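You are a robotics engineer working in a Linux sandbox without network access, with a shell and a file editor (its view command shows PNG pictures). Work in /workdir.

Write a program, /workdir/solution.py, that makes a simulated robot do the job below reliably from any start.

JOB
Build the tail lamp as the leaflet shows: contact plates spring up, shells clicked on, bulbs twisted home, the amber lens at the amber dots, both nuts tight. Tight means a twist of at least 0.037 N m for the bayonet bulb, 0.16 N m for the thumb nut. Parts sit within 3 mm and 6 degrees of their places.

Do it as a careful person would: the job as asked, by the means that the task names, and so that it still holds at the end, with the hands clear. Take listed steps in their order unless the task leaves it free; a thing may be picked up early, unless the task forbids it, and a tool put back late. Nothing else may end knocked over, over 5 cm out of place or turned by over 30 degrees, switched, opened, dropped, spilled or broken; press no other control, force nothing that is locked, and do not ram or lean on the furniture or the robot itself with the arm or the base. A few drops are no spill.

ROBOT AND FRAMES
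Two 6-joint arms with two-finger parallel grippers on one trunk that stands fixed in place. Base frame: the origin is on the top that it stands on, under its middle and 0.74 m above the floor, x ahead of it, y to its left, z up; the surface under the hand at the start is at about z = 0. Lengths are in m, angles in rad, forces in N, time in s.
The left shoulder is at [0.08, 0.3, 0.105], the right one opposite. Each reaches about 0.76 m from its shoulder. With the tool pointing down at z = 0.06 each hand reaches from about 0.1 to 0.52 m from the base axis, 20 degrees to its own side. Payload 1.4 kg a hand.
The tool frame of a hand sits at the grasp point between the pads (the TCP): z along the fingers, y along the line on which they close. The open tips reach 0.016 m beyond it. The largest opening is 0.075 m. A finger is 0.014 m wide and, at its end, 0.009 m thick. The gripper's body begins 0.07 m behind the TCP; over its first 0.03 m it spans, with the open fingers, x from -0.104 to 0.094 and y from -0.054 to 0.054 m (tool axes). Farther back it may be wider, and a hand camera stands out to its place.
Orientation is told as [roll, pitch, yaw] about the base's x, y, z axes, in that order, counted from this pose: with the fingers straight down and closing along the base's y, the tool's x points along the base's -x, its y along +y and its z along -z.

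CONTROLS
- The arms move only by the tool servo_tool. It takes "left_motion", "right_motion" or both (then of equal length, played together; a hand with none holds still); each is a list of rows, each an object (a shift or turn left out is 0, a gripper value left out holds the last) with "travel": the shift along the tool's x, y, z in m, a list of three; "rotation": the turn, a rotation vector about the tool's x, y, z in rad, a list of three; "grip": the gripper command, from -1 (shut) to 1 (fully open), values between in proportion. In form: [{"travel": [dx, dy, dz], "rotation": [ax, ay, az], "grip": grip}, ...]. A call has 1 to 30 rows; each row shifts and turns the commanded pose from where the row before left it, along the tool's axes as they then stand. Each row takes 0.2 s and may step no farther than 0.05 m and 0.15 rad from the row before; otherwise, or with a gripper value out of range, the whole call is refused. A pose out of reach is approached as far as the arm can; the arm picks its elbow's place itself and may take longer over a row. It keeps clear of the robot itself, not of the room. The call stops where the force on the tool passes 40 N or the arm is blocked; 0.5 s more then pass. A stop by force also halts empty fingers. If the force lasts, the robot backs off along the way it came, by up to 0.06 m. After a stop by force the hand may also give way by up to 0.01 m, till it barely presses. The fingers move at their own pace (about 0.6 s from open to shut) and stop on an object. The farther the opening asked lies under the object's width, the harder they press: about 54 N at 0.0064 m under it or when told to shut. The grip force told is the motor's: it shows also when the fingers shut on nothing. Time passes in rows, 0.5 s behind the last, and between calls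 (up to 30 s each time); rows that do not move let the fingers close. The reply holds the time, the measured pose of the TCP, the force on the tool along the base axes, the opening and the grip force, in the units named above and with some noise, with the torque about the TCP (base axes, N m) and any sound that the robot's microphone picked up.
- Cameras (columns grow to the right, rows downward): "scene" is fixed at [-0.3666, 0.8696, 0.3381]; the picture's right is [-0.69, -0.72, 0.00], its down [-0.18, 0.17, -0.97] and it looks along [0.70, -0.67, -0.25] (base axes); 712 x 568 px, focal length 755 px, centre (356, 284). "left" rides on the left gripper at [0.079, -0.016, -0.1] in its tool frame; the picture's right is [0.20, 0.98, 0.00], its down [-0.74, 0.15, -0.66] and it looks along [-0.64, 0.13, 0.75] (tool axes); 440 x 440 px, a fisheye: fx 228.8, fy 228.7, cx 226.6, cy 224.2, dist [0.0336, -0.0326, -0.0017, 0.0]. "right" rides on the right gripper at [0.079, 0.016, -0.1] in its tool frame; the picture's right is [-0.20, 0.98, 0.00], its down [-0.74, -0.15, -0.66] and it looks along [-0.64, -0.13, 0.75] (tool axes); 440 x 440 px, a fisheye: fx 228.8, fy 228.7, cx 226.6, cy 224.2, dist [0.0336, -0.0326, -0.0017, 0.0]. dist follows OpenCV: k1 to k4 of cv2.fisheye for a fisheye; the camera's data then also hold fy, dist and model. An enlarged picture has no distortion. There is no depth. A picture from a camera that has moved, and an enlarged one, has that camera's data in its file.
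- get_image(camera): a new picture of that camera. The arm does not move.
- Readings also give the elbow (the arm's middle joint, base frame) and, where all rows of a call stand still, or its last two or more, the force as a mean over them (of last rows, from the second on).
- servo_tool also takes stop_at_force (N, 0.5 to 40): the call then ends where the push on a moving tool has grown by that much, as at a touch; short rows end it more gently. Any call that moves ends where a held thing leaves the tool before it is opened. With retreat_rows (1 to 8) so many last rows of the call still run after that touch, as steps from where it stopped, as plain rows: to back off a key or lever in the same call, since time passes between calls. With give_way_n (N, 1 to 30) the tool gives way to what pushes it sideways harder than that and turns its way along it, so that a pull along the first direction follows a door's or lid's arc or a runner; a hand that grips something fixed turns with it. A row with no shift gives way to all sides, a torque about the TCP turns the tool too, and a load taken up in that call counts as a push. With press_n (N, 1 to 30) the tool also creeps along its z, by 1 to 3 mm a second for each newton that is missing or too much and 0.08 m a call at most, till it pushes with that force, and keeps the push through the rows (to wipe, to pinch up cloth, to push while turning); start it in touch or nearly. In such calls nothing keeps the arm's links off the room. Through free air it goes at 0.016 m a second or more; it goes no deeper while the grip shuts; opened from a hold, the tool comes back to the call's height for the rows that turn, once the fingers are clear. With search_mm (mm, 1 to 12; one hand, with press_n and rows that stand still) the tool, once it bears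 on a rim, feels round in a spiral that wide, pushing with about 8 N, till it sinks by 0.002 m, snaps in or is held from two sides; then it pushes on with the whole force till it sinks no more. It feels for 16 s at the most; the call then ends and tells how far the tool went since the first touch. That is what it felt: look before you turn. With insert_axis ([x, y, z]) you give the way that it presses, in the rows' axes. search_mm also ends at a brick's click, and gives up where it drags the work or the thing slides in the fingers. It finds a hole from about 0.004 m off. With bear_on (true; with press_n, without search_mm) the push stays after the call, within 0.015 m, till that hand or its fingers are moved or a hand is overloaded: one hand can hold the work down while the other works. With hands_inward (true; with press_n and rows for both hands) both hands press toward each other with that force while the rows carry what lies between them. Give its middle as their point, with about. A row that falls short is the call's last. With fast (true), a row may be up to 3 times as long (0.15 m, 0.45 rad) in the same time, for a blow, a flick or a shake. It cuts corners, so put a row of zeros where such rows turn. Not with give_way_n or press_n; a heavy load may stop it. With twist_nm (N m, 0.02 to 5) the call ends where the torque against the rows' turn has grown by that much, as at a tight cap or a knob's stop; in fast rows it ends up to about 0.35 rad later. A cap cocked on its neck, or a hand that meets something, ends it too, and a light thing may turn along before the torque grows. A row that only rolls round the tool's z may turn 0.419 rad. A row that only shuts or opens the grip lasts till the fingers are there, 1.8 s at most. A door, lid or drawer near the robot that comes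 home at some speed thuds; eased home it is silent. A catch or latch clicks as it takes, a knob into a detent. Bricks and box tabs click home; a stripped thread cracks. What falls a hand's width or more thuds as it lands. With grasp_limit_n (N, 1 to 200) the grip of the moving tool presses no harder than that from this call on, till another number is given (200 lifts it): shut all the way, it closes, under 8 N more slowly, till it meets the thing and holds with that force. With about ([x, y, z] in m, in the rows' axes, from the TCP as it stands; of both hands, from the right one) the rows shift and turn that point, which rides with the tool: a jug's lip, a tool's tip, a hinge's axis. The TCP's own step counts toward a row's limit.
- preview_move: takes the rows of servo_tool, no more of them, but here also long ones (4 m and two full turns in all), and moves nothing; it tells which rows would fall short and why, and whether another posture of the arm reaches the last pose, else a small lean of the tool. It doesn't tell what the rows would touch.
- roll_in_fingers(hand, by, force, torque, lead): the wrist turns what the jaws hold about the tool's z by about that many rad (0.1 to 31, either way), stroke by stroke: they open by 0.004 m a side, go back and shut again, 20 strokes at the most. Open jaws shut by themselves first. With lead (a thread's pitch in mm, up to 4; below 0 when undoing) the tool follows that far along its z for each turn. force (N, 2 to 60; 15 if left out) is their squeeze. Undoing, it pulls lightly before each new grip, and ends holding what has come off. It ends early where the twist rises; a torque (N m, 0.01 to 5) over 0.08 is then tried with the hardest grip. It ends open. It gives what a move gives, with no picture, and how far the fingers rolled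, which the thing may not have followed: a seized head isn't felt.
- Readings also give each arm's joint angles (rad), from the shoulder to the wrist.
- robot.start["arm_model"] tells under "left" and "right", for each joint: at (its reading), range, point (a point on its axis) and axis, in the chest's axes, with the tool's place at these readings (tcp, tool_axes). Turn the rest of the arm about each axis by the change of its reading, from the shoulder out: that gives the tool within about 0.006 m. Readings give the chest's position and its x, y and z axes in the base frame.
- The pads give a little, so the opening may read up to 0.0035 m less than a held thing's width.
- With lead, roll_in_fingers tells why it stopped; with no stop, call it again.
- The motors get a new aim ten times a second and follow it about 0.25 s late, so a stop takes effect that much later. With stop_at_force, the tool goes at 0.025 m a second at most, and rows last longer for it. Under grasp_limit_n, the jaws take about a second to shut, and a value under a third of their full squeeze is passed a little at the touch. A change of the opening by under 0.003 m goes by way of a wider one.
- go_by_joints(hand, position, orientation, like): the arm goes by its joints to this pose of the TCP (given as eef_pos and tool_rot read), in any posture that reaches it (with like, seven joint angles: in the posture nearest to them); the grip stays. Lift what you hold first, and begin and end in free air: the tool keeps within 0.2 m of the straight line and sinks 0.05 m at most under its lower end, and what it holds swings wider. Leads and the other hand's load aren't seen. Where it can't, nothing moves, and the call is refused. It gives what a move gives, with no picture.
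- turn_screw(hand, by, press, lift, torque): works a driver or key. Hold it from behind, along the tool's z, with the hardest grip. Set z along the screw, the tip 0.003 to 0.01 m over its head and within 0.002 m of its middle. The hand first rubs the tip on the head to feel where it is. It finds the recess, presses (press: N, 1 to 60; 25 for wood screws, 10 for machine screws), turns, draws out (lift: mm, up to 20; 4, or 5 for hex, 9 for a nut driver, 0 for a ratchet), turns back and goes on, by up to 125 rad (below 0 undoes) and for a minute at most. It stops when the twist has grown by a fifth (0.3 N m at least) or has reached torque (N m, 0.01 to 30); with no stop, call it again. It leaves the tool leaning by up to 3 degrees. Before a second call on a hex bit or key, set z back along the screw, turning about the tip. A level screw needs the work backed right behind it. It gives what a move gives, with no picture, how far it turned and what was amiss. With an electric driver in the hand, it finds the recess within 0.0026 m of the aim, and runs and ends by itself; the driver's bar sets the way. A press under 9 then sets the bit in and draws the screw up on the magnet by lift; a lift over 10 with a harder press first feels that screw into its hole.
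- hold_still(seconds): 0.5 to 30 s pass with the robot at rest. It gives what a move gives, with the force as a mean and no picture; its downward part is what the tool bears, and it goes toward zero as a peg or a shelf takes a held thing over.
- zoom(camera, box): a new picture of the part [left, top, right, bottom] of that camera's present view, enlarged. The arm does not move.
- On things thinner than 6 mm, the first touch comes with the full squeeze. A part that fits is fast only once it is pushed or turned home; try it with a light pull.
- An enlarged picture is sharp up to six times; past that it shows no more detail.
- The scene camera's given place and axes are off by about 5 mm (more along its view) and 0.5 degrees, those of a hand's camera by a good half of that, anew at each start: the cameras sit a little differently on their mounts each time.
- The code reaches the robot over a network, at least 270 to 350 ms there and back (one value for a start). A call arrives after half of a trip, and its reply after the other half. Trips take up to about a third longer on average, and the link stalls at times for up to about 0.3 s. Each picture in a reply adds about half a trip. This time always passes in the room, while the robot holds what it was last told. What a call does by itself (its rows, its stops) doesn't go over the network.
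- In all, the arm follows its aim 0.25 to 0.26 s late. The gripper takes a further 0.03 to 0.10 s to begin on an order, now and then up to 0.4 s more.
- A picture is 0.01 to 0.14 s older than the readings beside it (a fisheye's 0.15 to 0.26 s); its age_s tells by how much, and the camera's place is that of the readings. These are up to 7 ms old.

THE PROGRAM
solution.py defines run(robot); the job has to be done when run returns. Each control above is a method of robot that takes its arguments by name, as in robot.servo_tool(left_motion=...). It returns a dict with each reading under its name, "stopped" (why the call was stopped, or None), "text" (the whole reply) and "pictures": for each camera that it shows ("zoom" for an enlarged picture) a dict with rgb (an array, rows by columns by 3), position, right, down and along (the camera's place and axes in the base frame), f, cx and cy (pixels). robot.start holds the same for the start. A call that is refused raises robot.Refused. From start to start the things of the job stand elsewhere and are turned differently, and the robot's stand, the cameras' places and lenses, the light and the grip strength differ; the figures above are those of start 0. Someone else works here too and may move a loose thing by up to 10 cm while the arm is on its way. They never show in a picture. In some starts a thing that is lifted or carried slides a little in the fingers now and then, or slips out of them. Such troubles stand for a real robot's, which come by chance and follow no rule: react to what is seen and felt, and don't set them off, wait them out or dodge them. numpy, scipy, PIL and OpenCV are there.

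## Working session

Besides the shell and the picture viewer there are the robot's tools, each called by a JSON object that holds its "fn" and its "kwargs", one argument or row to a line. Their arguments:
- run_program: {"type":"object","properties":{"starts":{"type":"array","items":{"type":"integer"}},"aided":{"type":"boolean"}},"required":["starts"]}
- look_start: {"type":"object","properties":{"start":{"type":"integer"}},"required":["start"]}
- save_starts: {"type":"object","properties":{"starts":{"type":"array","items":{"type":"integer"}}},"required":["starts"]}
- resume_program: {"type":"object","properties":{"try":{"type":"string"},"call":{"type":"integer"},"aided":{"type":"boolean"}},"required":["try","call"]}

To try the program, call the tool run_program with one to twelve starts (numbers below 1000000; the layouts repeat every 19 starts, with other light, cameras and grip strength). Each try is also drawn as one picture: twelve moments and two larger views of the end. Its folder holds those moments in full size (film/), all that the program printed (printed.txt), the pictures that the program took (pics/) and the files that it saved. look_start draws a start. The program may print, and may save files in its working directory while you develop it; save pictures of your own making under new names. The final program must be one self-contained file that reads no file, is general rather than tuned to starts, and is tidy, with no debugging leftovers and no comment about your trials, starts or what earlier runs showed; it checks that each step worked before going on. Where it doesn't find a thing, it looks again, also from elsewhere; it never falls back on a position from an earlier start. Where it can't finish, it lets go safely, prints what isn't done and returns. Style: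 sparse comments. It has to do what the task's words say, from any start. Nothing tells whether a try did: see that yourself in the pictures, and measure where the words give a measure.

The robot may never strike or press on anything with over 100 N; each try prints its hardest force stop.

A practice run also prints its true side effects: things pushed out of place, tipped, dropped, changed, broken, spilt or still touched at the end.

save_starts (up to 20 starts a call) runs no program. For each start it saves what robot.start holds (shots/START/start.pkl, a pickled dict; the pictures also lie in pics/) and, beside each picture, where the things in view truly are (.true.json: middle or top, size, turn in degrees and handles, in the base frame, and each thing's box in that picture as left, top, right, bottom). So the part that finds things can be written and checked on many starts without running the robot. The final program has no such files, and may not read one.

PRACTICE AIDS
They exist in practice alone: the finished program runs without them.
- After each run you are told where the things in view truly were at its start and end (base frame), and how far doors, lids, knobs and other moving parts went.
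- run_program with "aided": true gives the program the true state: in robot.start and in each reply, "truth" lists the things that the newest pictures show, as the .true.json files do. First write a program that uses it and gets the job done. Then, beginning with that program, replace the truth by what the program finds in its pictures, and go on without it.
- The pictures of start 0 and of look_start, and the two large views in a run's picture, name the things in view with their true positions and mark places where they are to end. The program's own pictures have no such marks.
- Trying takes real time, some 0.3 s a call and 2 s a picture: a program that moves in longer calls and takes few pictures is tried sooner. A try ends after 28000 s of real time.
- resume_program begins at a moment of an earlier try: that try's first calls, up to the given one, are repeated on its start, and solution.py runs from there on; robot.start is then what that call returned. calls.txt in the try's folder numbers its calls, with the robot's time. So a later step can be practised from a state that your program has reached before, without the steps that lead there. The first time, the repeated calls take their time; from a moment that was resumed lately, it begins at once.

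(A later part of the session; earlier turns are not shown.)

```bash
cd /workdir && cat lg.sh && grep -E '>>|##|FAILED|STOPPED|==' runs/026_start6/log.txt | cut -c1-190 | awk 'NR>24' | head -150
```

```text
#!/bin/sh
# lg.sh RUN FROM TO
awk -v a=${2:-0} -v b=${3:-99999} '$1>=a && $1<=b' runs/$1/log.txt | sed -e "s/, 'insert_axis.*]}/}/" -e "s/np.float[0-9]*//g; s/array//g; s/[(),']//g" -e 's/  */ /g' -e 's/\.0 / /g; s/\[ /[/g; s/servo //; s/\. / /g; s/\[stops so far.*//' | cut -c1-${W:-170}
132 >> STUCK white_lens -66 l est [-0.5 -2.3 15.3] tilt 1 toolx [-0.5  0.9] true 0 1 16 -75.0 1
136 >> look white_lens -66 l est [-3.7 -1.1 47.2] tilt 0 toolx [-0.5  0.9] true -4 0 46 -76.0 1
142 >> STUCK white_lens -66 l est [-0.3 -0.1 16.4] tilt 3 toolx [-0.5  0.8] true -2 2 15 -75.0 3
143 FAILED in run the white lens does not go into its place
143 ## recover
150 ## examine white lens [176.1 144.6  35.4] 1.00
153 ## take white lens [176.8 144.7  30.6] tilt 0 left cost 0.2 lean 0 final
164 >> look white_lens -66 l est [ 2.   0.5 78.3] tilt 1 toolx [-0.5  0.9] true 3 0 77 -104.0 1
168 >> look white_lens -66 l est [-1.   0.9 45.7] tilt 0 toolx [-0.5  0.9] true 0 1 45 -105.0 1
174 >> STUCK white_lens -66 l est [ 0.4  0.5 14.9] tilt 2 toolx [-0.5  0.9] true 1 0 16 -104.0 1
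178 >> look white_lens -66 l est [ 7.8 -7.6 44.9] tilt 1 toolx [-0.5  0.9] true 7 -6 44 -104.0 2
184 >> STUCK white_lens -66 l est [ 0.  -1.2 14.8] tilt 1 toolx [-0.5  0.9] true -1 -1 16 -104.0 1
188 >> look white_lens -66 l est [-0.5 -5.9 48.4] tilt 0 toolx [-0.5  0.9] true -1 -5 48 -104.0 1
194 >> STUCK white_lens -66 l est [-1.4 -3.6 15.8] tilt 3 toolx [-0.5  0.9] true -1 -1 15 -104.0 3
195 FAILED in run the white lens does not go into its place
195 ## recover
202 ## examine white lens [182.1 116.1  36.2] 1.00
205 ## take white lens [184.5 118.8  30.6] tilt 0 left cost 0.2 lean 0 final
216 >> look white_lens -66 l est [ 0.5  1.8 79.5] tilt 1 toolx [-0.5  0.9] true 1 2 79 -146.0 1
220 >> look white_lens -66 l est [-0.1 -0.6 45.4] tilt 0 toolx [-0.5  0.9] true 1 1 45 -146.0 1
225 >> STUCK white_lens -66 l est [-1.1 -1.5 13.8] tilt 2 toolx [-0.5  0.9] true 0 0 16 -145.0 0
229 >> look white_lens -66 l est [ 1.3 -8.8 45.3] tilt 1 toolx [-0.5  0.9] true 1 -7 44 -145.0 2
235 >> STUCK white_lens -66 l est [-0.3 -1.5 14.5] tilt 1 toolx [-0.5  0.9] true 0 0 16 -145.0 0
239 >> look white_lens -66 l est [-0.5 -2.4 49. ] tilt 1 toolx [-0.5  0.9] true 0 -2 49 -145.0 0
243 >> STUCK white_lens -66 l est [-0.9 -2.5 14.2] tilt 3 toolx [-0.5  0.9] true 1 -1 16 -143.0 0
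244 FAILED in run the white lens does not go into its place
244 ## recover
251 ## examine white lens [188.6 115.9  34.2] 1.00
254 ## take white lens [188.6 118.6  30.6] tilt 0 left cost 0.2 lean 0 final
265 >> look white_lens -66 l est [ 1.7  2.2 80.1] tilt 0 toolx [-0.5  0.9] true 1 2 79 172.0 1
269 >> look white_lens -66 l est [-1.2 -0.2 45.5] tilt 0 toolx [-0.5  0.9] true -2 1 45 172.0 1
272 >> entered white_lens -66 l est [ 0.4 -0.7 18.4] tilt 0 toolx [-0.5  0.9] true 1 0 19 172.0 1
277 >> sits True [-0.4 -0.2  2.8 -0.4 -0.1 -0. ]
278 >> LEFT white_lens -66 l est [-1.2  0.8 79.5] tilt 0 toolx [-0.5  0.9] true 1 0 16 172.0 0
278 == checkpoint lens-66 cpu 87
278 ## examine bezel [ 408.1 -123.9   12. ] 1.00
281 ## take bezel [ 406.4 -122.3   13.1] tilt 0 left cost 1.8 lean 30 final
292 >> look bezel 0 l est [-90.8   1.   94.7] tilt 1 toolx [0.  0.9] true
295 >> look bezel 0 l est [-0.2  1.1 77.9] tilt 0 toolx [0.  0.9] true 0 1 78 -90.0 0
297 >> look bezel 0 l est [-1.   1.1 71.1] tilt 1 toolx [-0.   0.9] true 0 2 72 -90.0 0
299 >> look bezel 0 l est [-0.7  0.5 66.2] tilt 0 toolx [0.  0.9] true 0 2 66 -90.0 0
301 >> look bezel 0 l est [-1.2 -0.3 59.3] tilt 0 toolx [0.  0.9] true -1 1 59 -90.0 0
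303 >> look bezel 0 l est [-1.5  1.1 54.7] tilt 0 toolx [0.  0.9] true -1 2 55 -90.0 1
305 >> look bezel 0 l est [-0.9  0.8 52.4] tilt 1 toolx [0.  0.9] true -1 1 51 -90.0 1
307 >> look bezel 0 l est [-0.3 -0.5 46. ] tilt 8 toolx [0.  0.9] true -1 -1 29 -90.0 8
313 >> STUCK bezel 0 l est [-1.1 -0.7 27.8] tilt 4 toolx [0.  0.7] true -1 1 23 -90.0 5
316 >> look bezel 0 l est [-4.6  4.3 45.3] tilt 1 toolx [0.  0.8] true -4 3 44 -89.0 2
322 >> STUCK bezel 0 l est [-0.9  4.1 27. ] tilt 4 toolx [0.  0.7] true -2 1 24 -90.0 4
325 >> look bezel 0 l est [-3.2  7.4 42.6] tilt 3 toolx [0.  0.8] true -3 4 44 -89.0 2
331 >> STUCK bezel 0 l est [ 1.7  4.  28.5] tilt 5 toolx [-0.   0.7] true -1 1 22 -90.0 4
332 FAILED in run the bezel does not go into its place
332 ## recover
339 ## examine bezel [441.4 -97.7  14.6] 1.00
342 ## take bezel [446.1 -97.   12.4] tilt 0 left cost 2.6 lean 30 final
354 >> look bezel 0 l est [-105.4  -18.5  104.1] tilt 0 toolx [0.  0.9] true
357 >> look bezel 0 l est [-8.8 -0.2 84.1] tilt 0 toolx [0.  0.9] true -10 -2 84 -90.0 0
359 >> look bezel 0 l est [-5.5  1.3 74. ] tilt 0 toolx [0.  0.9] true -6 -1 74 -90.0 0
361 >> look bezel 0 l est [-2.7  1.2 66.3] tilt 0 toolx [0.  0.9] true -3 -1 67 -90.0 0
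363 >> look bezel 0 l est [-1.6  0.8 60.9] tilt 0 toolx [0.  0.9] true -2 0 61 -90.0 0
365 >> look bezel 0 l est [-1.1  1.6 55.2] tilt 0 toolx [0.  0.9] true -1 0 55 -90.0 0
367 >> look bezel 0 l est [ 0.1  1.  49.6] tilt 0 toolx [0.  0.9] true 0 0 50 -90.0 1
369 >> look bezel 0 l est [-0.7  0.9 43.2] tilt 0 toolx [0.  0.9] true -1 -1 43 -90.0 1
374 >> entered bezel 0 l est [ 0.8  0.3 23. ] tilt 0 toolx [0.  0.9] true 0 0 23 -90.0 1
379 >> sits True [-0.2 -1.   1.   0.1  1.7 -0.1]
380 >> LEFT bezel 0 l est [ 0.   2.  46.4] tilt 0 toolx [0.  0.9] true 0 0 23 -90.0 0
380 == checkpoint bezel0 cpu 139
380 ## examine thumb nut [284.7  -9.8   7.6] 0.93
383 FAILED in advance the thumb nut cannot be reached
383 ## examine thumb nut [288.4 -12.1   7.6] 1.00
386 FAILED in advance the thumb nut cannot be reached
386 ## examine thumb nut [287.6 -13.4   7.6] 1.00
389 FAILED in advance the thumb nut cannot be reached
389 ## examine thumb nut [287.9 -13.9   7.6] 1.00
392 FAILED in advance the thumb nut cannot be reached
392 ## examine thumb nut [288.  -13.4   7.6] 1.00
395 FAILED in advance the thumb nut cannot be reached
395 ## examine thumb nut [288.8 -12.9   7.6] 1.00
398 FAILED in advance the thumb nut cannot be reached
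398 ## examine thumb nut [289.4 -11.9   7.6] 1.00
401 FAILED in advance the thumb nut cannot be reached
401 STOPPED budget thumb nut
```

```bash
cd /workdir && W=260 ./lg.sh 026_start6 104 143
```

```text
104 fit lens 0.73 101 [422.6 495.6 2.4] d [4.4 2.8 2.4 0.8 -0.2 -0 ]
104 fit lens 0.21 32 [451 505.5 24 ] d [-0.1 2.5 -2.6 0 -0.2 2.5]
104 fit lens 0.20 29 [440.5 519.1 25.2] d [-2.7 2.5 -1.4 0 -0 -0.6]
104 fit lens 0.24 34 [448.2 510.7 24.2] d [0.2 0.4 -2.4 0.1 -0.2 0.7]
104 fit lens 0.23 32 [453.2 494.4 26.5] d [1 -0.7 -0.1 -0 -0 0.2]
104 fit lens 0.18 25 [436.3 523.2 22.2] d [-0.7 1.7 -4.4 0.1 -0.1 1.9]
104 recognised white lens 0.73 [422.6 495.6 2.4] 0
104 ## take white lens [422.6 495.6 30.6] tilt 0 left cost 0.3 lean 10 final
105 l 5 t239 [422.2 495.3 93.8] F [3 2 2] w67 
106 fit lens 0.60 84 [423.4 494.4 2.4] d [0.8 -1.2 2.4 0.6 -0.2 -0 ]
107 l 5 t242 [422.4 493.6 72 ] F [6 5 1] w67 
108 fit lens 0.56 79 [423.7 494.2 2.8] d [0.3 -0.2 0.4 0.2 -0.2 -0 ]
109 l 11 t246 [423.2 493.3 31 ] F [3 2 0] w67 
110 l 1 t248 [422.4 492.8 30 ] F [-3 -1 0] w45.3 {grasp_limit_n: 25} 
111 l 6 t250 [422.3 492.7 52.3] F [0 1 -3] w45.3 
112 fit lens 0.87 87 [423.6 493.9 24.9] d [0.1 0.5 1.3 1.1 -0.5 0 ]
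113 l 26 t259 [311.3 138.4 109.1] F [4 -4 2] w45.3 
114 fit Lamp 0.96 153 [311.1 202.6 0.6] d [0.1 -1.4 0.6 -0.3 -0.1 0.2]
115 fit lens 0.82 82 [311 138.9 80.2] d [-0 -0 -0.4 0.1 0.5 0 ]
115 >> look white_lens -66 l est [-0.1 0.9 80.2] tilt 1 toolx [-0.5 0.9] true 0 -1 79 -77 2
116 l 3 t262 [310.6 138.9 104.4] F [5 -2 1] w45.3 
117 l 10 t265 [310 138.7 74.3] F [-1 0 3] w45.3 
118 fit Lamp 0.96 134 [310.7 203.4 0.1] d [-0.3 -0.6 0.1 -0.1 0 -0 ]
119 fit lens 0.69 69 [310 139.1 46.2] d [-0 0.1 0.1 0.4 -0.2 -0 ]
119 >> look white_lens -66 l est [-1 0.9 46.2] tilt 1 toolx [-0.5 0.9] true -1 0 46 -77 1
120 l 4 t268 [311 138 70.4] F [-1 2 2] w45 
120 settled [0.3 -0.7 1 0.2 -0.2 -0.2] lead [0.7 -0.1 0.5 -0.1 -0.1 0.2]
121 l 15 t272 [310.5 137.5 52.9] F [0 0 2] w45 {press_n: 4} 
122 l 20 t290 [310.5 136.9 43 ] F [-4 2 9] w45 {press_n: 8 search_mm: 3} [the left tool went since the first touch: [0.0004 -0.0001 -0.0002]]
123 >> STUCK white_lens -66 l est [-0.1 -1.7 15.1] tilt 0 toolx [-0.5 0.9] true 0 0 16 -77 1
124 l 3 t292 [311.4 135.6 45.2] F [-4 4 -2] w45 
125 l 10 t295 [311.8 137.4 75.9] F [0 -1 -3] w45 
126 fit Lamp 0.94 133 [311.2 203.3 0.4] d [0.2 -0.8 0.4 -0.2 -0.1 0.1]
127 fit lens 0.72 71 [311.3 137.5 47.7] d [-0.1 -0.1 0.2 -0 0 -0 ]
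127 >> look white_lens -66 l est [0.2 -0.6 47.7] tilt 0 toolx [-0.5 0.9] true 0 0 47 -76 1
128 l 5 t298 [311.5 137.9 70.2] F [2 -2 3] w45 
129 l 6 t300 [311.2 139.5 68.5] F [3 -2 1] w45 
129 settled [0.4 0.7 -0.7 0.1 0.2 0.2] lead [-0.6 0.7 -0.7 -0.3 -0.1 0.1]
130 l 15 t304 [311.8 138.8 52.3] F [0 0 2] w45 {press_n: 4} 
131 l 20 t323 [309.8 136.4 43 ] F [-2 2 9] w44.8 {press_n: 8 search_mm: 4} [the left tool went since the first touch: [-0.0003 -0.0002 -0.0001]]
132 >> STUCK white_lens -66 l est [-0.5 -2.3 15.3] tilt 1 toolx [-0.5 0.9] true 0 1 16 -75 1
133 l 3 t324 [309.6 135.6 44.2] F [7 -2 0] w44.8 
134 l 10 t327 [307.7 136.8 75.2] F [0 -1 -2] w44.7 
135 fit Lamp 0.94 132 [311.4 203 0.4] d [0.3 -1.1 0.4 -0.2 -0.1 0 ]
136 fit lens 0.73 72 [307.5 137 47.2] d [0.1 -0 0.2 0 -0.1 0 ]
136 >> look white_lens -66 l est [-3.7 -1.1 47.2] tilt 0 toolx [-0.5 0.9] true -4 0 46 -76 1
137 l 5 t331 [309.8 138.4 69.6] F [-2 0 1] w44.7 
138 l 6 t333 [310.2 137.7 69.5] F [0 0 2] w44.7 
139 l 6 t335 [310.4 137.5 69.7] F [-1 1 2] w44.7 
139 settled [-0.4 -1.3 0.6 -0.1 -0.1 -0.1] lead [2.5 3.3 -2.4 -0.1 -0.1 0.4]
140 l 15 t339 [309.7 138 52 ] F [0 -1 2] w44.7 {press_n: 4} 
141 l 20 t357 [309.3 139.4 43.9] F [2 -3 11] w44.7 {press_n: 8 search_mm: 5} [the left tool went since the first touch: [-0.001 0.0009 0.0009]]
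142 >> STUCK white_lens -66 l est [-0.3 -0.1 16.4] tilt 3 toolx [-0.5 0.8] true -2 2 15 -75 3
143 l 3 t359 [308.5 140.6 45.5] F [5 -4 2] w44.7 
143 FAILED in run the white lens does not go into its place
143 ## recover
```

```bash
cd /workdir && cat > ev.sh <<'EOF'
#!/bin/sh
# ev.sh RUN FROM TO : events only
W=${W:-170} ./lg.sh $1 $2 $3 | grep -E '>>|##|FAILED|STOPPED|recognised|heard|Error' | grep -vE "${X:->> look|>> LEFT}" | sed -e 's/toolx \[[^]]*\]//'
EOF
chmod +x ev.sh; ./ev.sh 026_start8; echo; ./ev.sh 026_start0
```

```text
0 ## survey
48 ## examine contact plate [284.4 182.6 3 ] 0.73
52 recognised contact plate 0.75 [283.7 179.8 0.8] 0
52 ## take contact plate [283.7 179.8 3 ] tilt 0 left cost 0.5 lean 10 final
71 >> entered contact_plate -66 l est [-0.8 -0.8 18.6] tilt 0  true -1 0 20 150 1
76 >> sits True [-0.5 -0.7 0 0.1 -0.1 0.1]
77 ## examine contact plate [196.8 297.4 3 ] 0.67
80 recognised contact plate 0.80 [195.3 299.4 2.2] 0
80 ## take contact plate [195.3 299.4 3 ] tilt 0 left cost 0.3 lean 0 final
99 >> entered contact_plate 0 l est [0.1 -1.3 18.9] tilt 0  true 0 0 20 -59 2
104 >> sits True [-0.1 -0.2 0 -0.5 0.2 0.8]
105 ## examine contact plate [255.9 392.7 3 ] 0.78
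108 recognised contact plate 0.75 [253.8 391.5 13.1] 132
108 ## take contact plate [254.7 393.6 10.1] tilt 132 left cost 10.4 lean 95 to [315.6 423 10.5] 54
124 ## examine contact plate [321.8 421.7 12 ] 1.00
127 recognised contact plate 0.84 [321 423.6 0.2] 0
127 ## take contact plate [321 423.6 3 ] tilt 0 left cost 0.2 lean 0 final
144 >> entered contact_plate 66 l est [-0.7 0.4 19.1] tilt 0  true 0 1 20 45 0
149 >> sits True [-0.1 1 0.3 0.6 0.8 -0.2]
150 ## examine socket shell [219.9 145.3 16.9] 0.90
153 recognised socket shell 0.94 [221.5 143.7 2.5] 0
153 ## take socket shell [221.5 143.7 16.9] tilt 0 right cost 0.8 lean 10 final
170 r 14 t392 [363 -69.8 39.9] F [-3 -1 12] w36.2 {press_n: 10} [heard: snap]
171 >> entered socket_shell -66 r est [-0.6 -1.3 13.9] tilt 0  true 0 0 16 15 0
175 ## examine socket shell [343.3 250.9 16.9] 0.85
179 recognised socket shell 0.91 [345.2 252.1 0.3] 0
179 ## take socket shell [345.2 252.1 16.9] tilt 0 left cost 0.6 lean 10 final
195 l 14 t441 [362.3 -1.1 39 ] F [-1 0 11] w36.4 {press_n: 10} [heard: snap]
196 >> entered socket_shell 0 l est [-0.4 0.5 14.4] tilt 1  true 0 0 16 19 0
200 ## examine socket shell [354.7 351.3 16.9] 0.91
203 recognised socket shell 0.92 [355.7 353.7 0.1] 0
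203 ## take socket shell [355.7 353.7 16.9] tilt 0 left cost 0.6 lean 10 final
219 l 14 t486 [362.3 64 39.4] F [-1 2 13] w36.5 {press_n: 10} [heard: snap]
220 >> entered socket_shell 66 l est [-1.2 0.1 14.5] tilt 0  true 0 0 16 67 0
224 ## examine bulb [224.3 -146.5 18.3] 0.80
228 recognised bulb 0.87 [228.6 -143.8 0.4] 0
228 ## take bulb [228.6 -143.8 18.3] tilt 0 left cost 1.6 lean 0 final
248 >> entered bulb 66 l est [-0.5 1.6 33.6] tilt 1  true 0 0 36 -54 0
250 >> stroke 120 stop None Tz 0.06 off [0.7 -0.4 0.6]
251 >> turned bulb 66 l est [0.7 -0.4 35.1] tilt 0  true 0 1 37 -174 3
255 >> stroke 120 stop 97 Tz -0.10 off [2.9 -0.3 0.4]
256 >> turned bulb 66 l est [2.9 -0.3 33 ] tilt 0  true 0 0 35 95 0
261 >> stroke 120 stop 7 Tz -0.07 off [-0.5 0.4 1.3]
262 >> turned bulb 66 l est [-0.5 0.4 33.9] tilt 0  true 0 0 34 98 0
262 >> tight True
266 ## examine bulb [338.5 -220.6 18.3] 0.73
270 recognised bulb 0.86 [341.9 -220.9 -1.8] 1
270 ## take bulb [341.9 -220.9 18.3] tilt 0 right cost 2.8 lean 0 final
289 >> entered bulb 0 r est [0.4 1.3 33.9] tilt 1  true 0 0 36 30 0
291 >> stroke 90 stop None Tz 0.13 off [-0.3 1.8 -1.4]
292 >> turned bulb 0 r est [-0.4 1.8 32.6] tilt 1  true 0 0 35 -57 0
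296 >> stroke 90 stop 7 Tz -0.09 off [-0.9 0.7 0.4]
297 >> turned bulb 0 r est [-0.9 0.7 32.4] tilt 0  true 0 0 35 -55 0
297 >> tight True
301 ## examine bulb [217.6 -448.7 18.3] 1.14
304 recognised bulb 0.80 [216.2 -452.6 0.9] 1
304 ## take bulb [216.2 -452.6 18.3] tilt 0 right cost 1.4 lean 0 final
325 >> entered bulb -66 r est [-0.4 -0.7 35.1] tilt 0  true 0 0 36 169 0
327 >> stroke 120 stop 97 Tz -0.04 off [0.6 0.2 -1.3]
328 >> turned bulb -66 r est [0.6 0.2 34.6] tilt 0  true 0 0 34 79 0
333 >> stroke 120 stop 7 Tz -0.08 off [-1.4 0.2 0.5]
334 >> turned bulb -66 r est [-1.4 0.2 34.4] tilt 0  true 0 0 35 83 0
334 >> tight True

0 ## survey
46 ## examine contact plate [288.3 298.5 3 ] 0.64
50 recognised contact plate 0.70 [286.9 298.9 0.2] 0
50 ## take contact plate [286.9 298.9 3 ] tilt 0 left cost 0.4 lean 0 final
52 FAILED in take the contact plate is not where it was
52 ## recover
54 ## examine contact plate [286.9 298.9 3 ] 1.00
57 recognised contact plate 0.68 [328.7 340.5 -0.5] 0
57 ## take contact plate [328.7 340.5 3 ] tilt 0 left cost 0.3 lean 0 final
75 >> entered contact_plate -66 l est [-0.1 1.1 19.4] tilt 0  true 0 0 20 31 1
80 >> sits True [0.1 0.4 0.5 -0.9 0.3 0.1]
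81 ## examine contact plate [237.3 357.4 3 ] 1.00
84 recognised contact plate 0.67 [237.6 357.8 11 ] 145
84 FAILED in advance the contact plate cannot be reached
84 ## examine contact plate [238.6 359.2 7.8] 1.00
87 recognised contact plate 0.67 [237.4 357.7 10.4] 145
87 FAILED in advance the contact plate cannot be reached
87 ## examine contact plate [238.3 359.1 7.8] 1.00
90 recognised contact plate 0.68 [237.6 357.5 10.7] 145
90 FAILED in advance the contact plate cannot be reached
90 ## examine contact plate [238.6 358.9 7.9] 1.00
93 recognised contact plate 0.67 [237.7 357.6 10.6] 145
93 FAILED in advance the contact plate cannot be reached
93 ## examine contact plate [238.7 359 7.8] 1.00
96 recognised contact plate 0.67 [237.7 357.3 10.4] 145
96 FAILED in advance the contact plate cannot be reached
96 ## examine contact plate [238.6 358.7 7.9] 1.00
99 recognised contact plate 0.67 [237.5 357.1 11.2] 145
99 FAILED in advance the contact plate cannot be reached
99 ## examine contact plate [238.5 358.5 7.8] 1.00
102 recognised contact plate 0.66 [237.9 356.7 10.4] 145
102 FAILED in advance the contact plate cannot be reached
102 ## examine contact plate [238.8 358.1 7.8] 1.00
105 recognised contact plate 0.66 [237.7 356.7 11.2] 145
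105 STOPPED budget contact plate
```

```bash
cd /workdir && W=230 ./lg.sh 026_start8 320 338 | grep -v ' fit '; grep -h 'stopped\|twist' runs/026_start8/calls.txt | tail -2 | cut -c1-300
```

```text
320 >> look bulb -66 r est [-10 3.4 58.4] tilt 0 toolx [0.9 -0.4] true -9 3 59 168 1
321 r 7 t710 [357.3 -69 85.2] F [-6 -4 -2] w17.3 
322 r 6 t713 [359.5 -67.9 84.3] F [2 3 2] w17.3 
323 r 6 t715 [358.9 -70.7 83.7] F [2 4 2] w17.3 
323 settled [-2.3 -1.6 -1.5 -0.2 0.1 0.1] lead [-2 2.1 2.1 0.2 0.1 -2.1]
324 r 12 t718 [360.4 -69.9 67.8] F [2 4 10] w17.3 {press_n: 4} 
325 >> entered bulb -66 r est [-0.4 -0.7 35.1] tilt 0 toolx [0.9 -0.4] true 0 0 36 169 0
326 r 3 t720 [360.5 -70 68.5] F [0 0 1] w17.3 
327 r 18 t726 [363.3 -67.9 67.3] F [6 5 4] w17.3 {twist_nm: 0.07} stopped in row 14 right hand: the torque grew by the amount asked; the commanded pose is now the measured one 
327 >> stroke 120 stop 97 Tz -0.04 off [0.6 0.2 -1.3]
328 >> turned bulb -66 r est [0.6 0.2 34.6] tilt 0 toolx [-0.5 -0.9] true 0 0 34 79 0
329 r 3 t728 [362.6 -67.5 67.6] F [-1 0 -2] w17.3 
330 r 1 t730 [363 -67.8 67.6] F [-1 0 -2] w28.2 
331 r 15 t733 [361.5 -67.8 69.1] F [4 6 0] w28.2 
332 r 1 t735 [360.9 -68.5 68.8] F [1 -1 0] w16.9 {grasp_limit_n: 16} 
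333 r 18 t737 [361.4 -69 68.4] F [3 4 3] w17.1 {twist_nm: 0.07} stopped in row 3 right hand: the torque grew by the amount asked; the commanded pose is now the measured one 
333 >> stroke 120 stop 7 Tz -0.08 off [-1.4 0.2 0.5]
334 >> turned bulb -66 r est [-1.4 0.2 34.4] tilt 0 toolx [0.9 -0.5] true 0 0 35 83 0
334 >> tight True
335 r 3 t739 [361.1 -68.4 68.7] F [-2 -2 1] w17.1 
336 r 1 t740 [361.5 -68.2 69.2] F [-1 -1 -3] w31.3 
337 r 6 t742 [360.4 -67 100.2] F [1 1 -2] w31.3 
338 >> LEFT bulb -66 r est [-2.3 2.3 66.2] tilt 0 toolx [0.9 -0.5] true 0 0 35 83 0
338 == checkpoint bulb-66 cpu 143
```

```bash
cd /workdir && for s in 18 17 4; do echo "--- $s"; X='>> look|>> LEFT|## examine|recognised|heard: snap|sits True|tight True' ./ev.sh 026_start$s | sed -e 's/contact.plate/plate/; s/socket.shell/shell/'; done
```

```text
--- 18
0 ## survey
50 ## take plate [244 -97.5 13.4] tilt 90 right cost 7.3 lean 65 to [232.8 -151.9 9.2] 45
59 FAILED in take the fingers missed the plate
59 ## recover
67 ## take plate [239.9 -96.3 3 ] tilt 0 right cost 1 lean 10 final
87 >> entered plate -66 r est [-0.4 -0 19.5] tilt 0  true 0 0 20 90 1
97 ## take plate [177 115.9 3 ] tilt 0 right cost 0.3 lean 0 final
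116 >> entered plate 0 r est [-0.3 -0.2 19 ] tilt 0  true 0 0 20 -75 1
126 ## take plate [304.8 174.4 3 ] tilt 0 left cost 1.2 lean 30 final
143 >> entered plate 66 l est [-0.5 -0.7 20 ] tilt 1  true 1 0 20 30 0
153 ## take shell [453.1 -68.8 16.9] tilt 0 right cost 0.8 lean 10 final
171 >> entered shell -66 r est [-0.7 0.7 14.2] tilt 0  true 0 0 16 8 0
179 ## take shell [321.7 92.4 16.9] tilt 0 right cost 0.8 lean 0 final
200 >> entered shell 0 r est [-0.6 -0.5 14.9] tilt 0  true 0 0 16 -58 0
208 ## take shell [365.7 213.5 16.9] tilt 0 left cost 1.5 lean 30 final
226 >> entered shell 66 l est [-1.2 -0.2 12.8] tilt 0  true 0 0 16 49 0
236 ## take bulb [195.3 -331 18.3] tilt 0 right cost 1.3 lean 0 final
253 >> entered bulb 66 r est [-0 -1 36.1] tilt 0  true 0 0 36 -161 0
255 >> stroke 120 stop 90 Tz -0.10 off [-0.7 1 -1.4]
256 >> turned bulb 66 r est [-0.7 1 35.6] tilt 0  true 0 0 34 109 0
261 >> stroke 120 stop 0 Tz -0.10 off [0.6 -1.7 -1.4]
262 >> turned bulb 66 r est [0.6 -1.6 33.6] tilt 0  true 0 0 34 112 0
270 ## take bulb [152.3 -348.3 18.3] tilt 0 right cost 6.4 lean 20 to [237 -207 0.] 0
290 ## take bulb [238.9 -206.6 18.3] tilt 0 right cost 1.6 lean 0 final
307 >> entered bulb 0 r est [-0.6 0.3 35.6] tilt 0  true 0 0 36 -124 0
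309 >> stroke 120 stop 90 Tz -0.12 off [0.7 0.8 -1.7]
310 >> turned bulb 0 r est [0.6 0.8 34.4] tilt 0  true 0 0 34 146 0
315 >> stroke 120 stop 7 Tz -0.09 off [0.4 -1 1.1]
316 >> turned bulb 0 r est [0.4 -1 35.2] tilt 0  true 0 1 34 150 0
324 ## take bulb [103.1 -547.7 18.3] tilt 0 right cost 1.2 lean 0 final
345 >> entered bulb -66 r est [0.2 0.4 34.6] tilt 1  true 0 0 36 -74 0
347 >> stroke 120 stop 97 Tz -0.12 off [0.1 0.7 -2.1]
348 >> turned bulb -66 r est [0.1 0.7 32.8] tilt 1  true 0 0 34 -162 0
353 >> stroke 120 stop 7 Tz -0.10 off [0.1 -1.1 1 ]
354 >> turned bulb -66 r est [0.1 -1.1 33.9] tilt 0  true 0 0 34 -162 0
--- 17
0 ## survey
50 ## take plate [166 323.9 3 ] tilt 0 left cost 2.1 lean 30 final
68 >> entered plate -66 l est [-1.5 -2.4 18.7] tilt 1  true -1 0 20 149 2
77 ## take plate [144.9 459.4 3 ] tilt 0 left cost 0.2 lean 0 final
95 >> STUCK plate 0 l est [-0.4 0.3 21.1] tilt 2  true 0 2 22 -119 2
104 >> entered plate 0 l est [0.7 0.5 18 ] tilt 0  true 0 1 20 -120 1
113 ## take plate [151.5 521.6 3 ] tilt 0 left cost 0.2 lean 0 final
130 >> entered plate 66 l est [0 0.3 18.8] tilt 0  true 0 1 20 75 0
139 ## take shell [439.8 224.2 16.9] tilt 0 left cost 2 lean 30 final
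156 >> entered shell -66 l est [-0.8 -0.8 15.1] tilt 1  true 0 0 16 124 0
163 ## take shell [296.5 489.1 16.9] tilt 0 left cost 0.5 lean 0 final
181 >> entered shell 0 l est [-0.9 -0.3 15.3] tilt 1  true 0 0 16 -61 0
188 ## take shell [383.6 551.7 16.9] tilt 0 left cost 0.6 lean 0 final
205 >> entered shell 66 l est [-0.1 0.4 14.7] tilt 1  true 0 0 16 -1 0
212 ## take bulb [245.2 -47 9 ] tilt 86 right cost 7.8 lean 41 to [195 -0 0.] 0
232 ## take bulb [194.3 6.5 18.3] tilt 0 left cost 1.4 lean 0 final
251 >> entered bulb 66 l est [-1 0.1 33.6] tilt 2  true 0 0 36 -40 0
253 >> stroke 120 stop 22 Tz -0.11 off [-0.4 1.6 -0.2]
254 >> turned bulb 66 l est [-0.4 1.6 33.5] tilt 0  true 0 0 36 -62 0
259 >> stroke 120 stop 68 Tz -0.08 off [0.2 0.6 -1.5]
260 >> turned bulb 66 l est [0.2 0.6 31.6] tilt 0  true 0 0 35 -130 0
265 >> stroke 120 stop 0 Tz -0.10 off [-0.6 -0.2 1.2]
266 >> turned bulb 66 l est [-0.6 -0.2 32.9] tilt 0  true 0 0 34 -127 0
273 ## take bulb [63.3 50.3 18.3] tilt 0 left cost 8 lean 30 to [195 108 -0.] 0
275 FAILED in take the bulb is not where it was
275 ## recover
280 ## take bulb [64.4 49.9 18.3] tilt 0 left cost 8 lean 37 to [195 108 0.] 0
298 ## take bulb [196.3 108.2 18.3] tilt 0 left cost 1.3 lean 0 final
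317 >> entered bulb 0 l est [-1.2 0.9 32.4] tilt 1  true 0 0 36 0 0
319 >> stroke 120 stop 112 Tz -0.11 off [1.9 0.1 -0.2]
320 >> turned bulb 0 l est [1.9 0.1 32.4] tilt 1  true 0 0 34 -86 0
325 >> stroke 120 stop 0 Tz -0.09 off [-0.4 -2.4 0.5]
326 >> turned bulb 0 l est [-0.4 -2.4 31.2] tilt 1  true 0 0 34 -87 0
336 ## take bulb [203.9 -240.4 18.3] tilt 0 right cost 5.3 lean 0 to [195 24 0.] 0
354 ## take bulb [195.2 24.3 18.3] tilt 0 left cost 1.1 lean 0 final
376 >> entered bulb -66 l est [-0.6 1 34 ] tilt 1  true 0 0 36 -61 0
378 >> stroke 120 stop 52 Tz -0.10 off [1 0.6 -0.2]
379 >> turned bulb -66 l est [1 0.6 33.8] tilt 1  true 0 0 35 -110 0
384 >> stroke 120 stop 45 Tz -0.11 off [-1.4 -0.1 -0.5]
385 >> turned bulb -66 l est [-1.4 -0.1 32.4] tilt 0  true 0 -1 34 -150 0
390 >> stroke 120 stop 7 Tz -0.06 off [-0.5 -1 0 ]
391 >> turned bulb -66 l est [-0.5 -1 32 ] tilt 0  true 0 0 35 -146 0
--- 4
0 ## survey
48 ## take plate [226.8 399.5 3 ] tilt 0 left cost 0.2 lean 0 final
67 >> entered plate -66 l est [-0.1 1 19.7] tilt 0  true 0 0 20 60 1
76 ## take plate [207.6 552.1 21 ] tilt 24 left cost 0.8 lean 10 final
94 >> entered plate 0 l est [0 0.9 19.3] tilt 0  true 0 0 20 30 0
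103 ## take plate [136 537.9 3 ] tilt 0 left cost 0.2 lean 0 final
122 >> entered plate 66 l est [-0.7 -0.4 19.7] tilt 0  true -1 1 20 -90 1
131 ## take shell [412.9 386 16.9] tilt 0 left cost 0.7 lean 10 final
152 >> entered shell -66 l est [-0.2 0.3 16 ] tilt 1  true 0 0 16 -31 0
159 ## take shell [294.2 567.9 16.9] tilt 0 left cost 0.5 lean 0 final
163 FAILED in take the shell is not where it was
163 ## recover
170 ## take shell [360.8 596 16.9] tilt 0 left cost 0.6 lean 0 final
191 >> entered shell 0 l est [-0.7 0.9 15.4] tilt 4  true 0 0 16 54 0
198 ## take shell [134.5 652.9 22.8] tilt 0 left cost 0.5 lean 0 final
217 >> STUCK shell 66 l est [-2.2 1.2 22 ] tilt 1  true -3 1 23 84 1
227 >> STUCK shell 66 l est [-2.3 -0.1 21.8] tilt 3  true -3 1 23 84 0
236 >> entered shell 66 l est [-0 -0.5 14.7] tilt 0  true -1 0 16 84 0
243 ## take bulb [124.7 118.8 18.3] tilt 0 left cost 1.3 lean 0 final
263 >> STUCK bulb 66 l est [-0.3 -0.5 31.7] tilt 2  true 0 0 36 -163 0
273 >> entered bulb 66 l est [-1.7 -0.6 40.3] tilt 1  true 0 -1 42 -160 2
275 >> stroke 120 stop 30 Tz -0.10 off [-2.6 -1 0.1]
276 >> turned bulb 66 l est [-2.6 -1 40.2] tilt 1  true 0 -1 42 170 2
281 >> stroke 120 stop 60 Tz -0.07 off [0.4 0.3 -2.2]
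282 >> turned bulb 66 l est [0.4 0.4 37.2] tilt 1  true 0 -1 40 108 2
287 >> stroke 120 stop 22 Tz -0.10 off [0.5 0.6 -0.4]
288 >> turned bulb 66 l est [0.5 0.6 37.7] tilt 0  true 0 1 34 93 0
295 ## take bulb [129.7 21.6 18.3] tilt 0 left cost 1.3 lean 0 final
315 >> entered bulb 0 l est [-0.9 0.8 31.2] tilt 1  true 1 0 36 10 0
317 >> stroke 120 stop 45 Tz -0.08 off [0.5 3.1 -0.1]
318 >> turned bulb 0 l est [0.4 3.1 31.3] tilt 1  true 0 0 36 -32 1
323 >> stroke 120 stop 7 Tz -0.08 off [-0.2 -0.5 0.8]
324 >> turned bulb 0 l est [-0.2 -0.5 31.2] tilt 0  true 0 0 35 -41 0
329 >> stroke 120 stop 22 Tz -0.04 off [-0.1 0.1 -1.3]
330 >> turned bulb 0 l est [-0.1 0.1 29 ] tilt 0  true 0 0 35 -42 0
335 >> stroke 120 stop 52 Tz -0.08 off [-0 -0.2 -0.6]
336 >> turned bulb 0 l est [-0 -0.2 29.2] tilt 0  true 0 0 35 -42 0
341 l 19 t756 [311.8 245.8 64.6] F [-6 3 -2] w12.1 {twist_nm: 0.07} [heard: pop]
341 >> stroke 120 stop None Tz 0.06 off [-10.9 0.7 1.3]
342 >> turned bulb 0 l est [-10.9 0.5 30.7] tilt 3  true 2 0 36 -51 4
346 >> stroke 120 stop 90 Tz -0.05 off [-1.3 -0.2 -0.5]
347 >> turned bulb 0 l est [-1.3 -0.2 28.9] tilt 1  true 0 0 35 -53 0
351 >> tight False
358 ## take bulb [215.5 -32.8 25 ] tilt 0 left cost 1.3 lean 0 final
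376 >> STUCK bulb -66 l est [0.5 2.3 30.1] tilt 4  true 0 0 36 -99 0
386 >> STUCK bulb -66 l est [1.6 -0.4 40 ] tilt 3  true 2 0 41 -98 1
387 l 3 t889 [314.5 179.9 72.4] F [3 2 0] w17.2 [heard: pop]
396 >> STUCK bulb -66 l est [-5 -4.9 42.1] tilt 1  true -1 0 43 -98 2
397 FAILED in run the bulb does not go into its place
397 ## recover
407 ## take bulb [204.1 170.6 18.3] tilt 0 left cost 1.2 lean 0 final
426 >> STUCK bulb -66 l est [1.3 -1.6 50.8] tilt 3  true 4 6 53 -69 8
436 >> STUCK bulb -66 l est [7.5 -1.9 47.5] tilt 5  true 7 5 48 -64 33
445 >> entered bulb -66 l est [10.9 -0.5 37.5] tilt 1  true 10 2 52 -28 80
447 >> stroke 120 stop None Tz 0.04 off [7.7 0.5 -1.8]
448 >> turned bulb -66 l est [7.7 0.6 37.5] tilt 0  true 9 0 52 -148 79
453 FAILED in run the bulb has come off
453 ## recover
464 ## take bulb [213.9 222.4 9 ] tilt 85 left cost 13.5 lean 85 to [222.8 186.1 7.4] 85
482 ## take bulb [210.6 179.5 9 ] tilt 85 left cost 7.3 lean 41 to [207 177 0.] 0
501 ## take bulb [212.1 179.5 18.3] tilt 0 left cost 1.2 lean 0 final
518 >> entered bulb -66 l est [0.2 0 36.6] tilt 0  true 0 0 36 141 0
520 >> stroke 120 stop 97 Tz -0.11 off [1.1 0.5 -1.3]
521 >> turned bulb -66 l est [1.1 0.5 36.1] tilt 0  true 0 1 35 48 1
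526 >> stroke 120 stop 7 Tz -0.11 off [0.2 -8.5 6.1]
527 >> turned bulb -66 l est [0.4 -8.5 41.5] tilt 1  true 0 0 34 51 0
```

```bash
cd /workdir && W=200 ./lg.sh 026_start8 311 321; echo; W=200 ./lg.sh 026_start4 303 345
```

```text
311 r 1 t690 [217.6 -453.1 34.4] F [1 0 0] w17.4 {grasp_limit_n: 16} 
312 r 6 t692 [217.3 -451.9 56.8] F [1 0 -3] w17.2 
313 fit bulb 0.78 87 [216.3 -453.2 23.3] d [0.3 -0.4 0.3 -0.4 -1.8 0.1]
314 r 30 t701 [349.4 -67.4 107.1] F [-3 -5 -2] w17.2 
315 r 3 t702 [349 -64.8 95.8] F [1 0 2] w17.2 
316 fit Lamp 0.91 277 [362.6 -1.7 1.1] d [-0.6 1.7 1.1 0.1 0.1 0.2]
317 fit shell 0.83 241 [363 -69.2 16.4] d [0.6 0.3 0.4 -0.1 0.2 0.1]
317 fit bulb 0.79 88 [347.7 -65.3 61.3] d [0.3 -0.2 0.6 0.4 0.2 0 ]
317 >> look bulb -66 r est [-14.7 3.9 61.3] tilt 1 toolx [0.9 -0.4] true -14 3 62 167 0
318 r 6 t706 [353.4 -68.1 91 ] F [-4 -2 -1] w17.2 
319 fit Lamp 0.91 266 [363.9 -4.2 -0 ] d [0.8 -0.8 -0 -0.1 -0.1 -0.2]
320 fit shell 0.88 228 [362.9 -69.5 16.1] d [0.5 -0.2 0.1 0 0.1 0 ]
320 fit bulb 0.83 86 [352.5 -65.9 58.4] d [0.1 -0.1 0.4 0.3 0.2 0 ]
320 >> look bulb -66 r est [-10 3.4 58.4] tilt 0 toolx [0.9 -0.4] true -9 3 59 168 1
321 r 7 t710 [357.3 -69 85.2] F [-6 -4 -2] w17.3 

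303 l 6 t680 [128.6 21 58.9] F [2 0 -2] w17.2 
304 fit bulb 0.65 75 [128.3 21.7 24.7] d [0.1 2.3 -0.2 -0.7 0.9 -0 ]
305 l 30 t688 [316 252.1 109.3] F [3 0 2] w17.2 
306 l 3 t689 [316 253.9 98.8] F [-1 0 2] w17.2 
307 fit Lamp 0.88 222 [320.5 245.4 -0 ] d [-0.8 0 -0 -0 0.1 0 ]
308 fit shell 0.85 222 [321 245.3 16.2] d [-0.2 -0.2 0.2 0 -0.1 -0 ]
308 fit bulb 0.72 83 [315.8 251.8 63.9] d [0 0.1 -0.1 -0.3 -0 0 ]
308 >> look bulb 0 l est [-5.6 6.2 63.9] tilt 0 toolx [0.4 -0.9] true -4 4 67 13 1
309 l 5 t693 [318.6 250 90.6] F [1 2 2] w17.1 
310 fit Lamp 0.89 220 [321 244.8 0.1] d [-0.2 -0.7 0.1 -0.1 0 -0.2]
311 fit shell 0.89 203 [321.1 244.9 16 ] d [-0.1 -0.5 -0 0.1 -0 -0 ]
311 fit bulb 0.74 85 [317.9 248.5 56.2] d [0.1 0 0.1 0.3 -0.7 -0 ]
311 >> look bulb 0 l est [-3.4 3 56.2] tilt 0 toolx [0.4 -0.9] true -1 1 59 13 0
312 l 4 t697 [321.4 248.7 87.1] F [-3 0 0] w17.1 
312 settled [0.2 0.6 0.5 -0.3 -0 0.2] lead [-3.3 -0.4 0.6 -0.2 0 -1.5]
313 l 12 t700 [321.1 248.3 77.4] F [-4 1 1] w17.1 {press_n: 4} 
314 l 20 t706 [319.8 249.6 65.3] F [0 1 2] w17 {press_n: 8 search_mm: 3} stopped in row 20 left hand: it sank and bears again or is held from two sides; the commanded pose is now the measured one [the
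315 >> entered bulb 0 l est [-0.9 0.8 31.2] tilt 1 toolx [0.4 -0.9] true 1 0 36 10 0
316 l 3 t709 [319.4 249.6 65.5] F [5 1 0] w17 
317 l 19 t712 [323.1 249.9 65.5] F [4 1 3] w17.1 {twist_nm: 0.07} stopped in row 8 left hand: the torque grew by the amount asked; the commanded pose is now the measured one 
317 >> stroke 120 stop 45 Tz -0.08 off [0.5 3.1 -0.1]
318 >> turned bulb 0 l est [0.4 3.1 31.3] tilt 1 toolx [-0.4 -0.9] true 0 0 36 -32 1
319 l 3 t714 [322.2 249.5 65.4] F [5 0 3] w17.1 
320 l 1 t715 [319.6 249.9 64.9] F [5 0 0] w27.9 
321 l 8 t718 [317.7 243.7 64.8] F [5 1 1] w27.9 
322 l 1 t720 [320.3 245.1 65.1] F [1 0 0] w17.2 {grasp_limit_n: 16} 
323 l 19 t722 [321 244.9 65.2] F [3 0 2] w17.2 {twist_nm: 0.07} stopped in row 4 left hand: the torque grew by the amount asked; the commanded pose is now the measured one 
323 >> stroke 120 stop 7 Tz -0.08 off [-0.2 -0.5 0.8]
324 >> turned bulb 0 l est [-0.2 -0.5 31.2] tilt 0 toolx [0.2 -1 ] true 0 0 35 -41 0
325 l 3 t724 [321.2 245.8 65.3] F [4 -2 1] w17.2 
326 l 1 t725 [320.5 245.5 65 ] F [4 -1 1] w28.4 
327 l 4 t727 [319.8 247.2 63.8] F [5 0 1] w28.4 
328 l 1 t728 [320 247.7 63.5] F [3 0 2] w19.9 {grasp_limit_n: 16} 
329 l 18 t730 [321.2 245.5 63 ] F [5 0 1] w19.6 {twist_nm: 0.07} stopped in row 4 left hand: the torque grew by the amount asked; the commanded pose is now the measured one 
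329 >> stroke 120 stop 22 Tz -0.04 off [-0.1 0.1 -1.3]
330 >> turned bulb 0 l est [-0.1 0.1 29 ] tilt 0 toolx [-0 -1.] true 0 0 35 -42 0
331 l 3 t732 [321.1 245 62.8] F [-4 0 -1] w19.6 
332 l 1 t734 [321.1 245.1 62.8] F [-2 0 -1] w27.5 
333 l 5 t735 [319.2 245.1 64.2] F [5 1 1] w27.5 
334 l 1 t737 [320.5 245 64.1] F [3 1 1] w19.6 {grasp_limit_n: 16} 
335 l 18 t741 [321.3 245.1 63.2] F [4 0 2] w19.9 {twist_nm: 0.07} stopped in row 10 left hand: the torque grew by the amount asked; the commanded pose is now the measured one 
335 >> stroke 120 stop 52 Tz -0.08 off [-0 -0.2 -0.6]
336 >> turned bulb 0 l est [-0 -0.2 29.2] tilt 0 toolx [-0.6 -0.8] true 0 0 35 -42 0
337 l 3 t743 [321.3 243.7 62.9] F [-2 1 0] w19.6 
338 l 1 t744 [321.4 243.5 62.9] F [-4 1 -2] w27.9 
339 l 10 t747 [322.7 244.6 63.4] F [5 1 1] w27.9 
340 l 1 t749 [321.8 244.3 63.2] F [5 0 1] w19.7 {grasp_limit_n: 16} 
341 l 19 t756 [311.8 245.8 64.6] F [-6 3 -2] w12.1 {twist_nm: 0.07} [heard: pop]
341 >> stroke 120 stop None Tz 0.06 off [-10.9 0.7 1.3]
342 >> turned bulb 0 l est [-10.9 0.5 30.7] tilt 3 toolx [-1 0.1] true 2 0 36 -51 4
343 l 1 t759 [311 246.3 65.1] F [-3 2 -2] w28.4 
344 l 19 t763 [320.2 245.6 63.1] F [4 1 1] w28.4 
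345 l 1 t765 [320.2 245 63.9] F [-4 1 -1] w19.7 {grasp_limit_n: 16} 
```

```bash
cd /workdir && head -c 600 runs/026_start8/calls.txt; echo; for s in 8 18 17 4; do echo "--- $s"; ./lg.sh 026_start$s | grep -E '>> look|settled' | sed -e 's/contact.plate/plate/; s/socket.shell/shell/; s/ true.*//; s/>> look//; s/settled/S/; s/ est / /; s/tilt [0-9]* toolx//' | awk '{printf "%s%s", $0, (/ S /?"\n":" | ")}' | grep -E 'bulb' | cut -c1-230; done
```

```text
1 5.1 s servo_tool
2 5.5 s get_image
3 8.2 s servo_tool
4 8.6 s get_image
5 11.3 s servo_tool
6 11.7 s get_image
7 18.8 s servo_tool
8 20.3 s servo_tool
9 20.6 s get_image
10 23.5 s servo_tool
11 23.9 s get_image
12 29.6 s servo_tool
13 30.0 s get_image
14 33.3 s servo_tool
15 33.7 s get_image
16 38.4 s servo_tool
17 38.7 s get_image
18 41.4 s servo_tool
19 41.8 s get_image
20 44.5 s servo_tool
21 44.9 s get_image
22 52.0 s servo_tool
23 53.5 s servo_tool
24 53.9 s get_image
25 56.8 s servo_tool
26 57.2 s get_image
27 63.0 s servo_tool
28 63.4 s get_image
29 66.8 s servo_tool
30 67.2 s get_ima
--- 8
240  bulb 66 l [1.5 1.6 62.3]  [-0.1 -1 ] | 243  bulb 66 l [-0.5 0.1 57.2]  [-0.1 -1 ] | 245 S [-0.1 -0.2 -2.1 -0 -0.1 -0.1] lead [0.6 2.6 3.5 -0.3 -0 0 ]
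281  bulb 0 r [0.5 3.2 61.7]  [-1 -0.3] | 284  bulb 0 r [0.6 0.4 56 ]  [-1 -0.2] | 286 S [0.2 0.1 1.2 0.2 -0.1 -0 ] lead [1.3 0.5 1.4 0.2 0.2 -0.5]
317  bulb -66 r [-14.7 3.9 61.3]  [0.9 -0.4] | 320  bulb -66 r [-10 3.4 58.4]  [0.9 -0.4] | 323 S [-2.3 -1.6 -1.5 -0.2 0.1 0.1] lead [-2 2.1 2.1 0.2 0.1 -2.1]
--- 18
247  bulb 66 r [-1.1 0.3 61.7]  [0.9 -0.5] | 250  bulb 66 r [-2.5 0.1 56 ]  [0.9 -0.5] | 251 S [-0.3 -0.1 0.1 -0 0.2 -0.2] lead [2.3 -1 -0 -0.2 -0.3 0.1]
301  bulb 0 r [-0.8 4.8 62.9]  [0.8 -0.6] | 304  bulb 0 r [-1 1.3 56.7]  [0.8 -0.6] | 305 S [0.1 0.6 0.1 0.2 0.1 0.1] lead [-1.8 -1.3 0.9 -0.2 0.1 -1.9]
336  bulb -66 r [-8.5 7.1 64 ]  [0.6 -0.8] | 339  bulb -66 r [-5.5 2.8 56.5]  [0.6 -0.8] | 342 S [-0.3 0.4 -0.3 -0.3 0.1 0.1] lead [-1 -1.5 1.2 -0.1 -0.3 -1.7]
--- 17
244  bulb 66 l [-0.1 1.2 63.3]  [0.3 -1 ] | 247  bulb 66 l [-0.2 -0.1 57.4]  [0.3 -1 ] | 248 S [0.2 -0.3 -0.2 -0 0 0 ] lead [0.9 -0.1 0.3 -0.2 -0.2 -0.1]
309  bulb 0 l [-0.1 2.9 64.3]  [-0 -1.] | 312  bulb 0 l [-0.7 1.4 56.8]  [-0 -1.] | 314 S [-0.3 0.3 -1 -0 0.2 -0 ] lead [-0.8 -1.7 0.7 -0.4 -0 -1.2]
367  bulb -66 l [-3.1 5.9 63.3]  [-0.3 -1 ] | 370  bulb -66 l [0.2 1.9 58.7]  [-0.3 -1 ] | 373 S [-0.3 0.7 -1.1 0.1 0 -0.1] lead [-3.2 -0.6 0.9 -0.5 0.3 -2.3]
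--- 4
256  bulb 66 l [-2.1 0.3 60.8]  [0.6 -0.8] | 259  bulb 66 l [-0.6 -0.5 57.2]  [0.6 -0.8] | 260 S [-0.5 -0.1 -0.4 -0.1 0.1 -0.3] lead [-13 -5.2 1.1 0.3 0.1 -0.1]
267  bulb 66 l [-9.6 1.2 63.2]  [0.6 -0.8] | 270 S [-1.4 0.1 -0 0.1 0.1 0 ] lead [-5.4 -4.2 -1.1 0.3 0.1 -0.2]
308  bulb 0 l [-5.6 6.2 63.9]  [0.4 -0.9] | 311  bulb 0 l [-3.4 3 56.2]  [0.4 -0.9] | 312 S [0.2 0.6 0.5 -0.3 -0 0.2] lead [-3.3 -0.4 0.6 -0.2 0 -1.5]
369  bulb -66 l [-9 1.2 63.8]  [0.1 -1 ] | 372  bulb -66 l [-4.8 0.8 56.3]  [0.1 -1 ] | 373 S [-0.2 0.7 1 -0.3 -0.2 -0 ] lead [-3.9 1.4 -0.4 0.1 0.3 -2 ]
380  bulb -66 l [-6.2 7.6 60.5]  [0.1 -1 ] | 383 S [-0.9 2.8 -0.1 0.5 0.3 0 ] lead [2.8 -10.2 0.9 -0.2 -0.2 -2.2]
390  bulb -66 l [-13.4 -0.3 59.6]  [0.1 -1 ] | 393 S [-3.5 0.2 -0.4 -0.1 0.2 0.2] lead [14.4 -9.7 -0.8 -0.2 -0.1 -1.9]
418  bulb -66 l [-0.2 5.3 63.6]  [0.1 -1 ] | 421  bulb -66 l [-1.9 3 55.9]  [0.1 -1 ] | 423 S [0.5 -0.2 1.8 -0.3 -0.3 -0.1] lead [18.6 -8.4 -4.1 0 0.1 -2.1]
430  bulb -66 l [-6.2 15.8 60.5]  [0.1 -1 ] | 433 S [1.4 -0.6 0.4 -0.6 -0.5 0.2] lead [22.4 -15.8 -5.5 0.6 0.2 -2.2]
440  bulb -66 l [20.8 -19 47.4]  [0.1 -1 ] | 443 S [12.3 -0.2 -1.3 -0.1 1.1 -0.4] lead [8 -5.3 2 1.1 -1 0.6]
512  bulb -66 l [-1 -1 59.8]  [0.1 -1 ] | 515  bulb -66 l [-1.5 -0.2 56.8]  [0.1 -1 ] | 516 S [0.7 0.3 -0.2 -0.1 -0 -0 ] lead [-0.5 -7 5.5 1.2 -1.2 1.3]
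```

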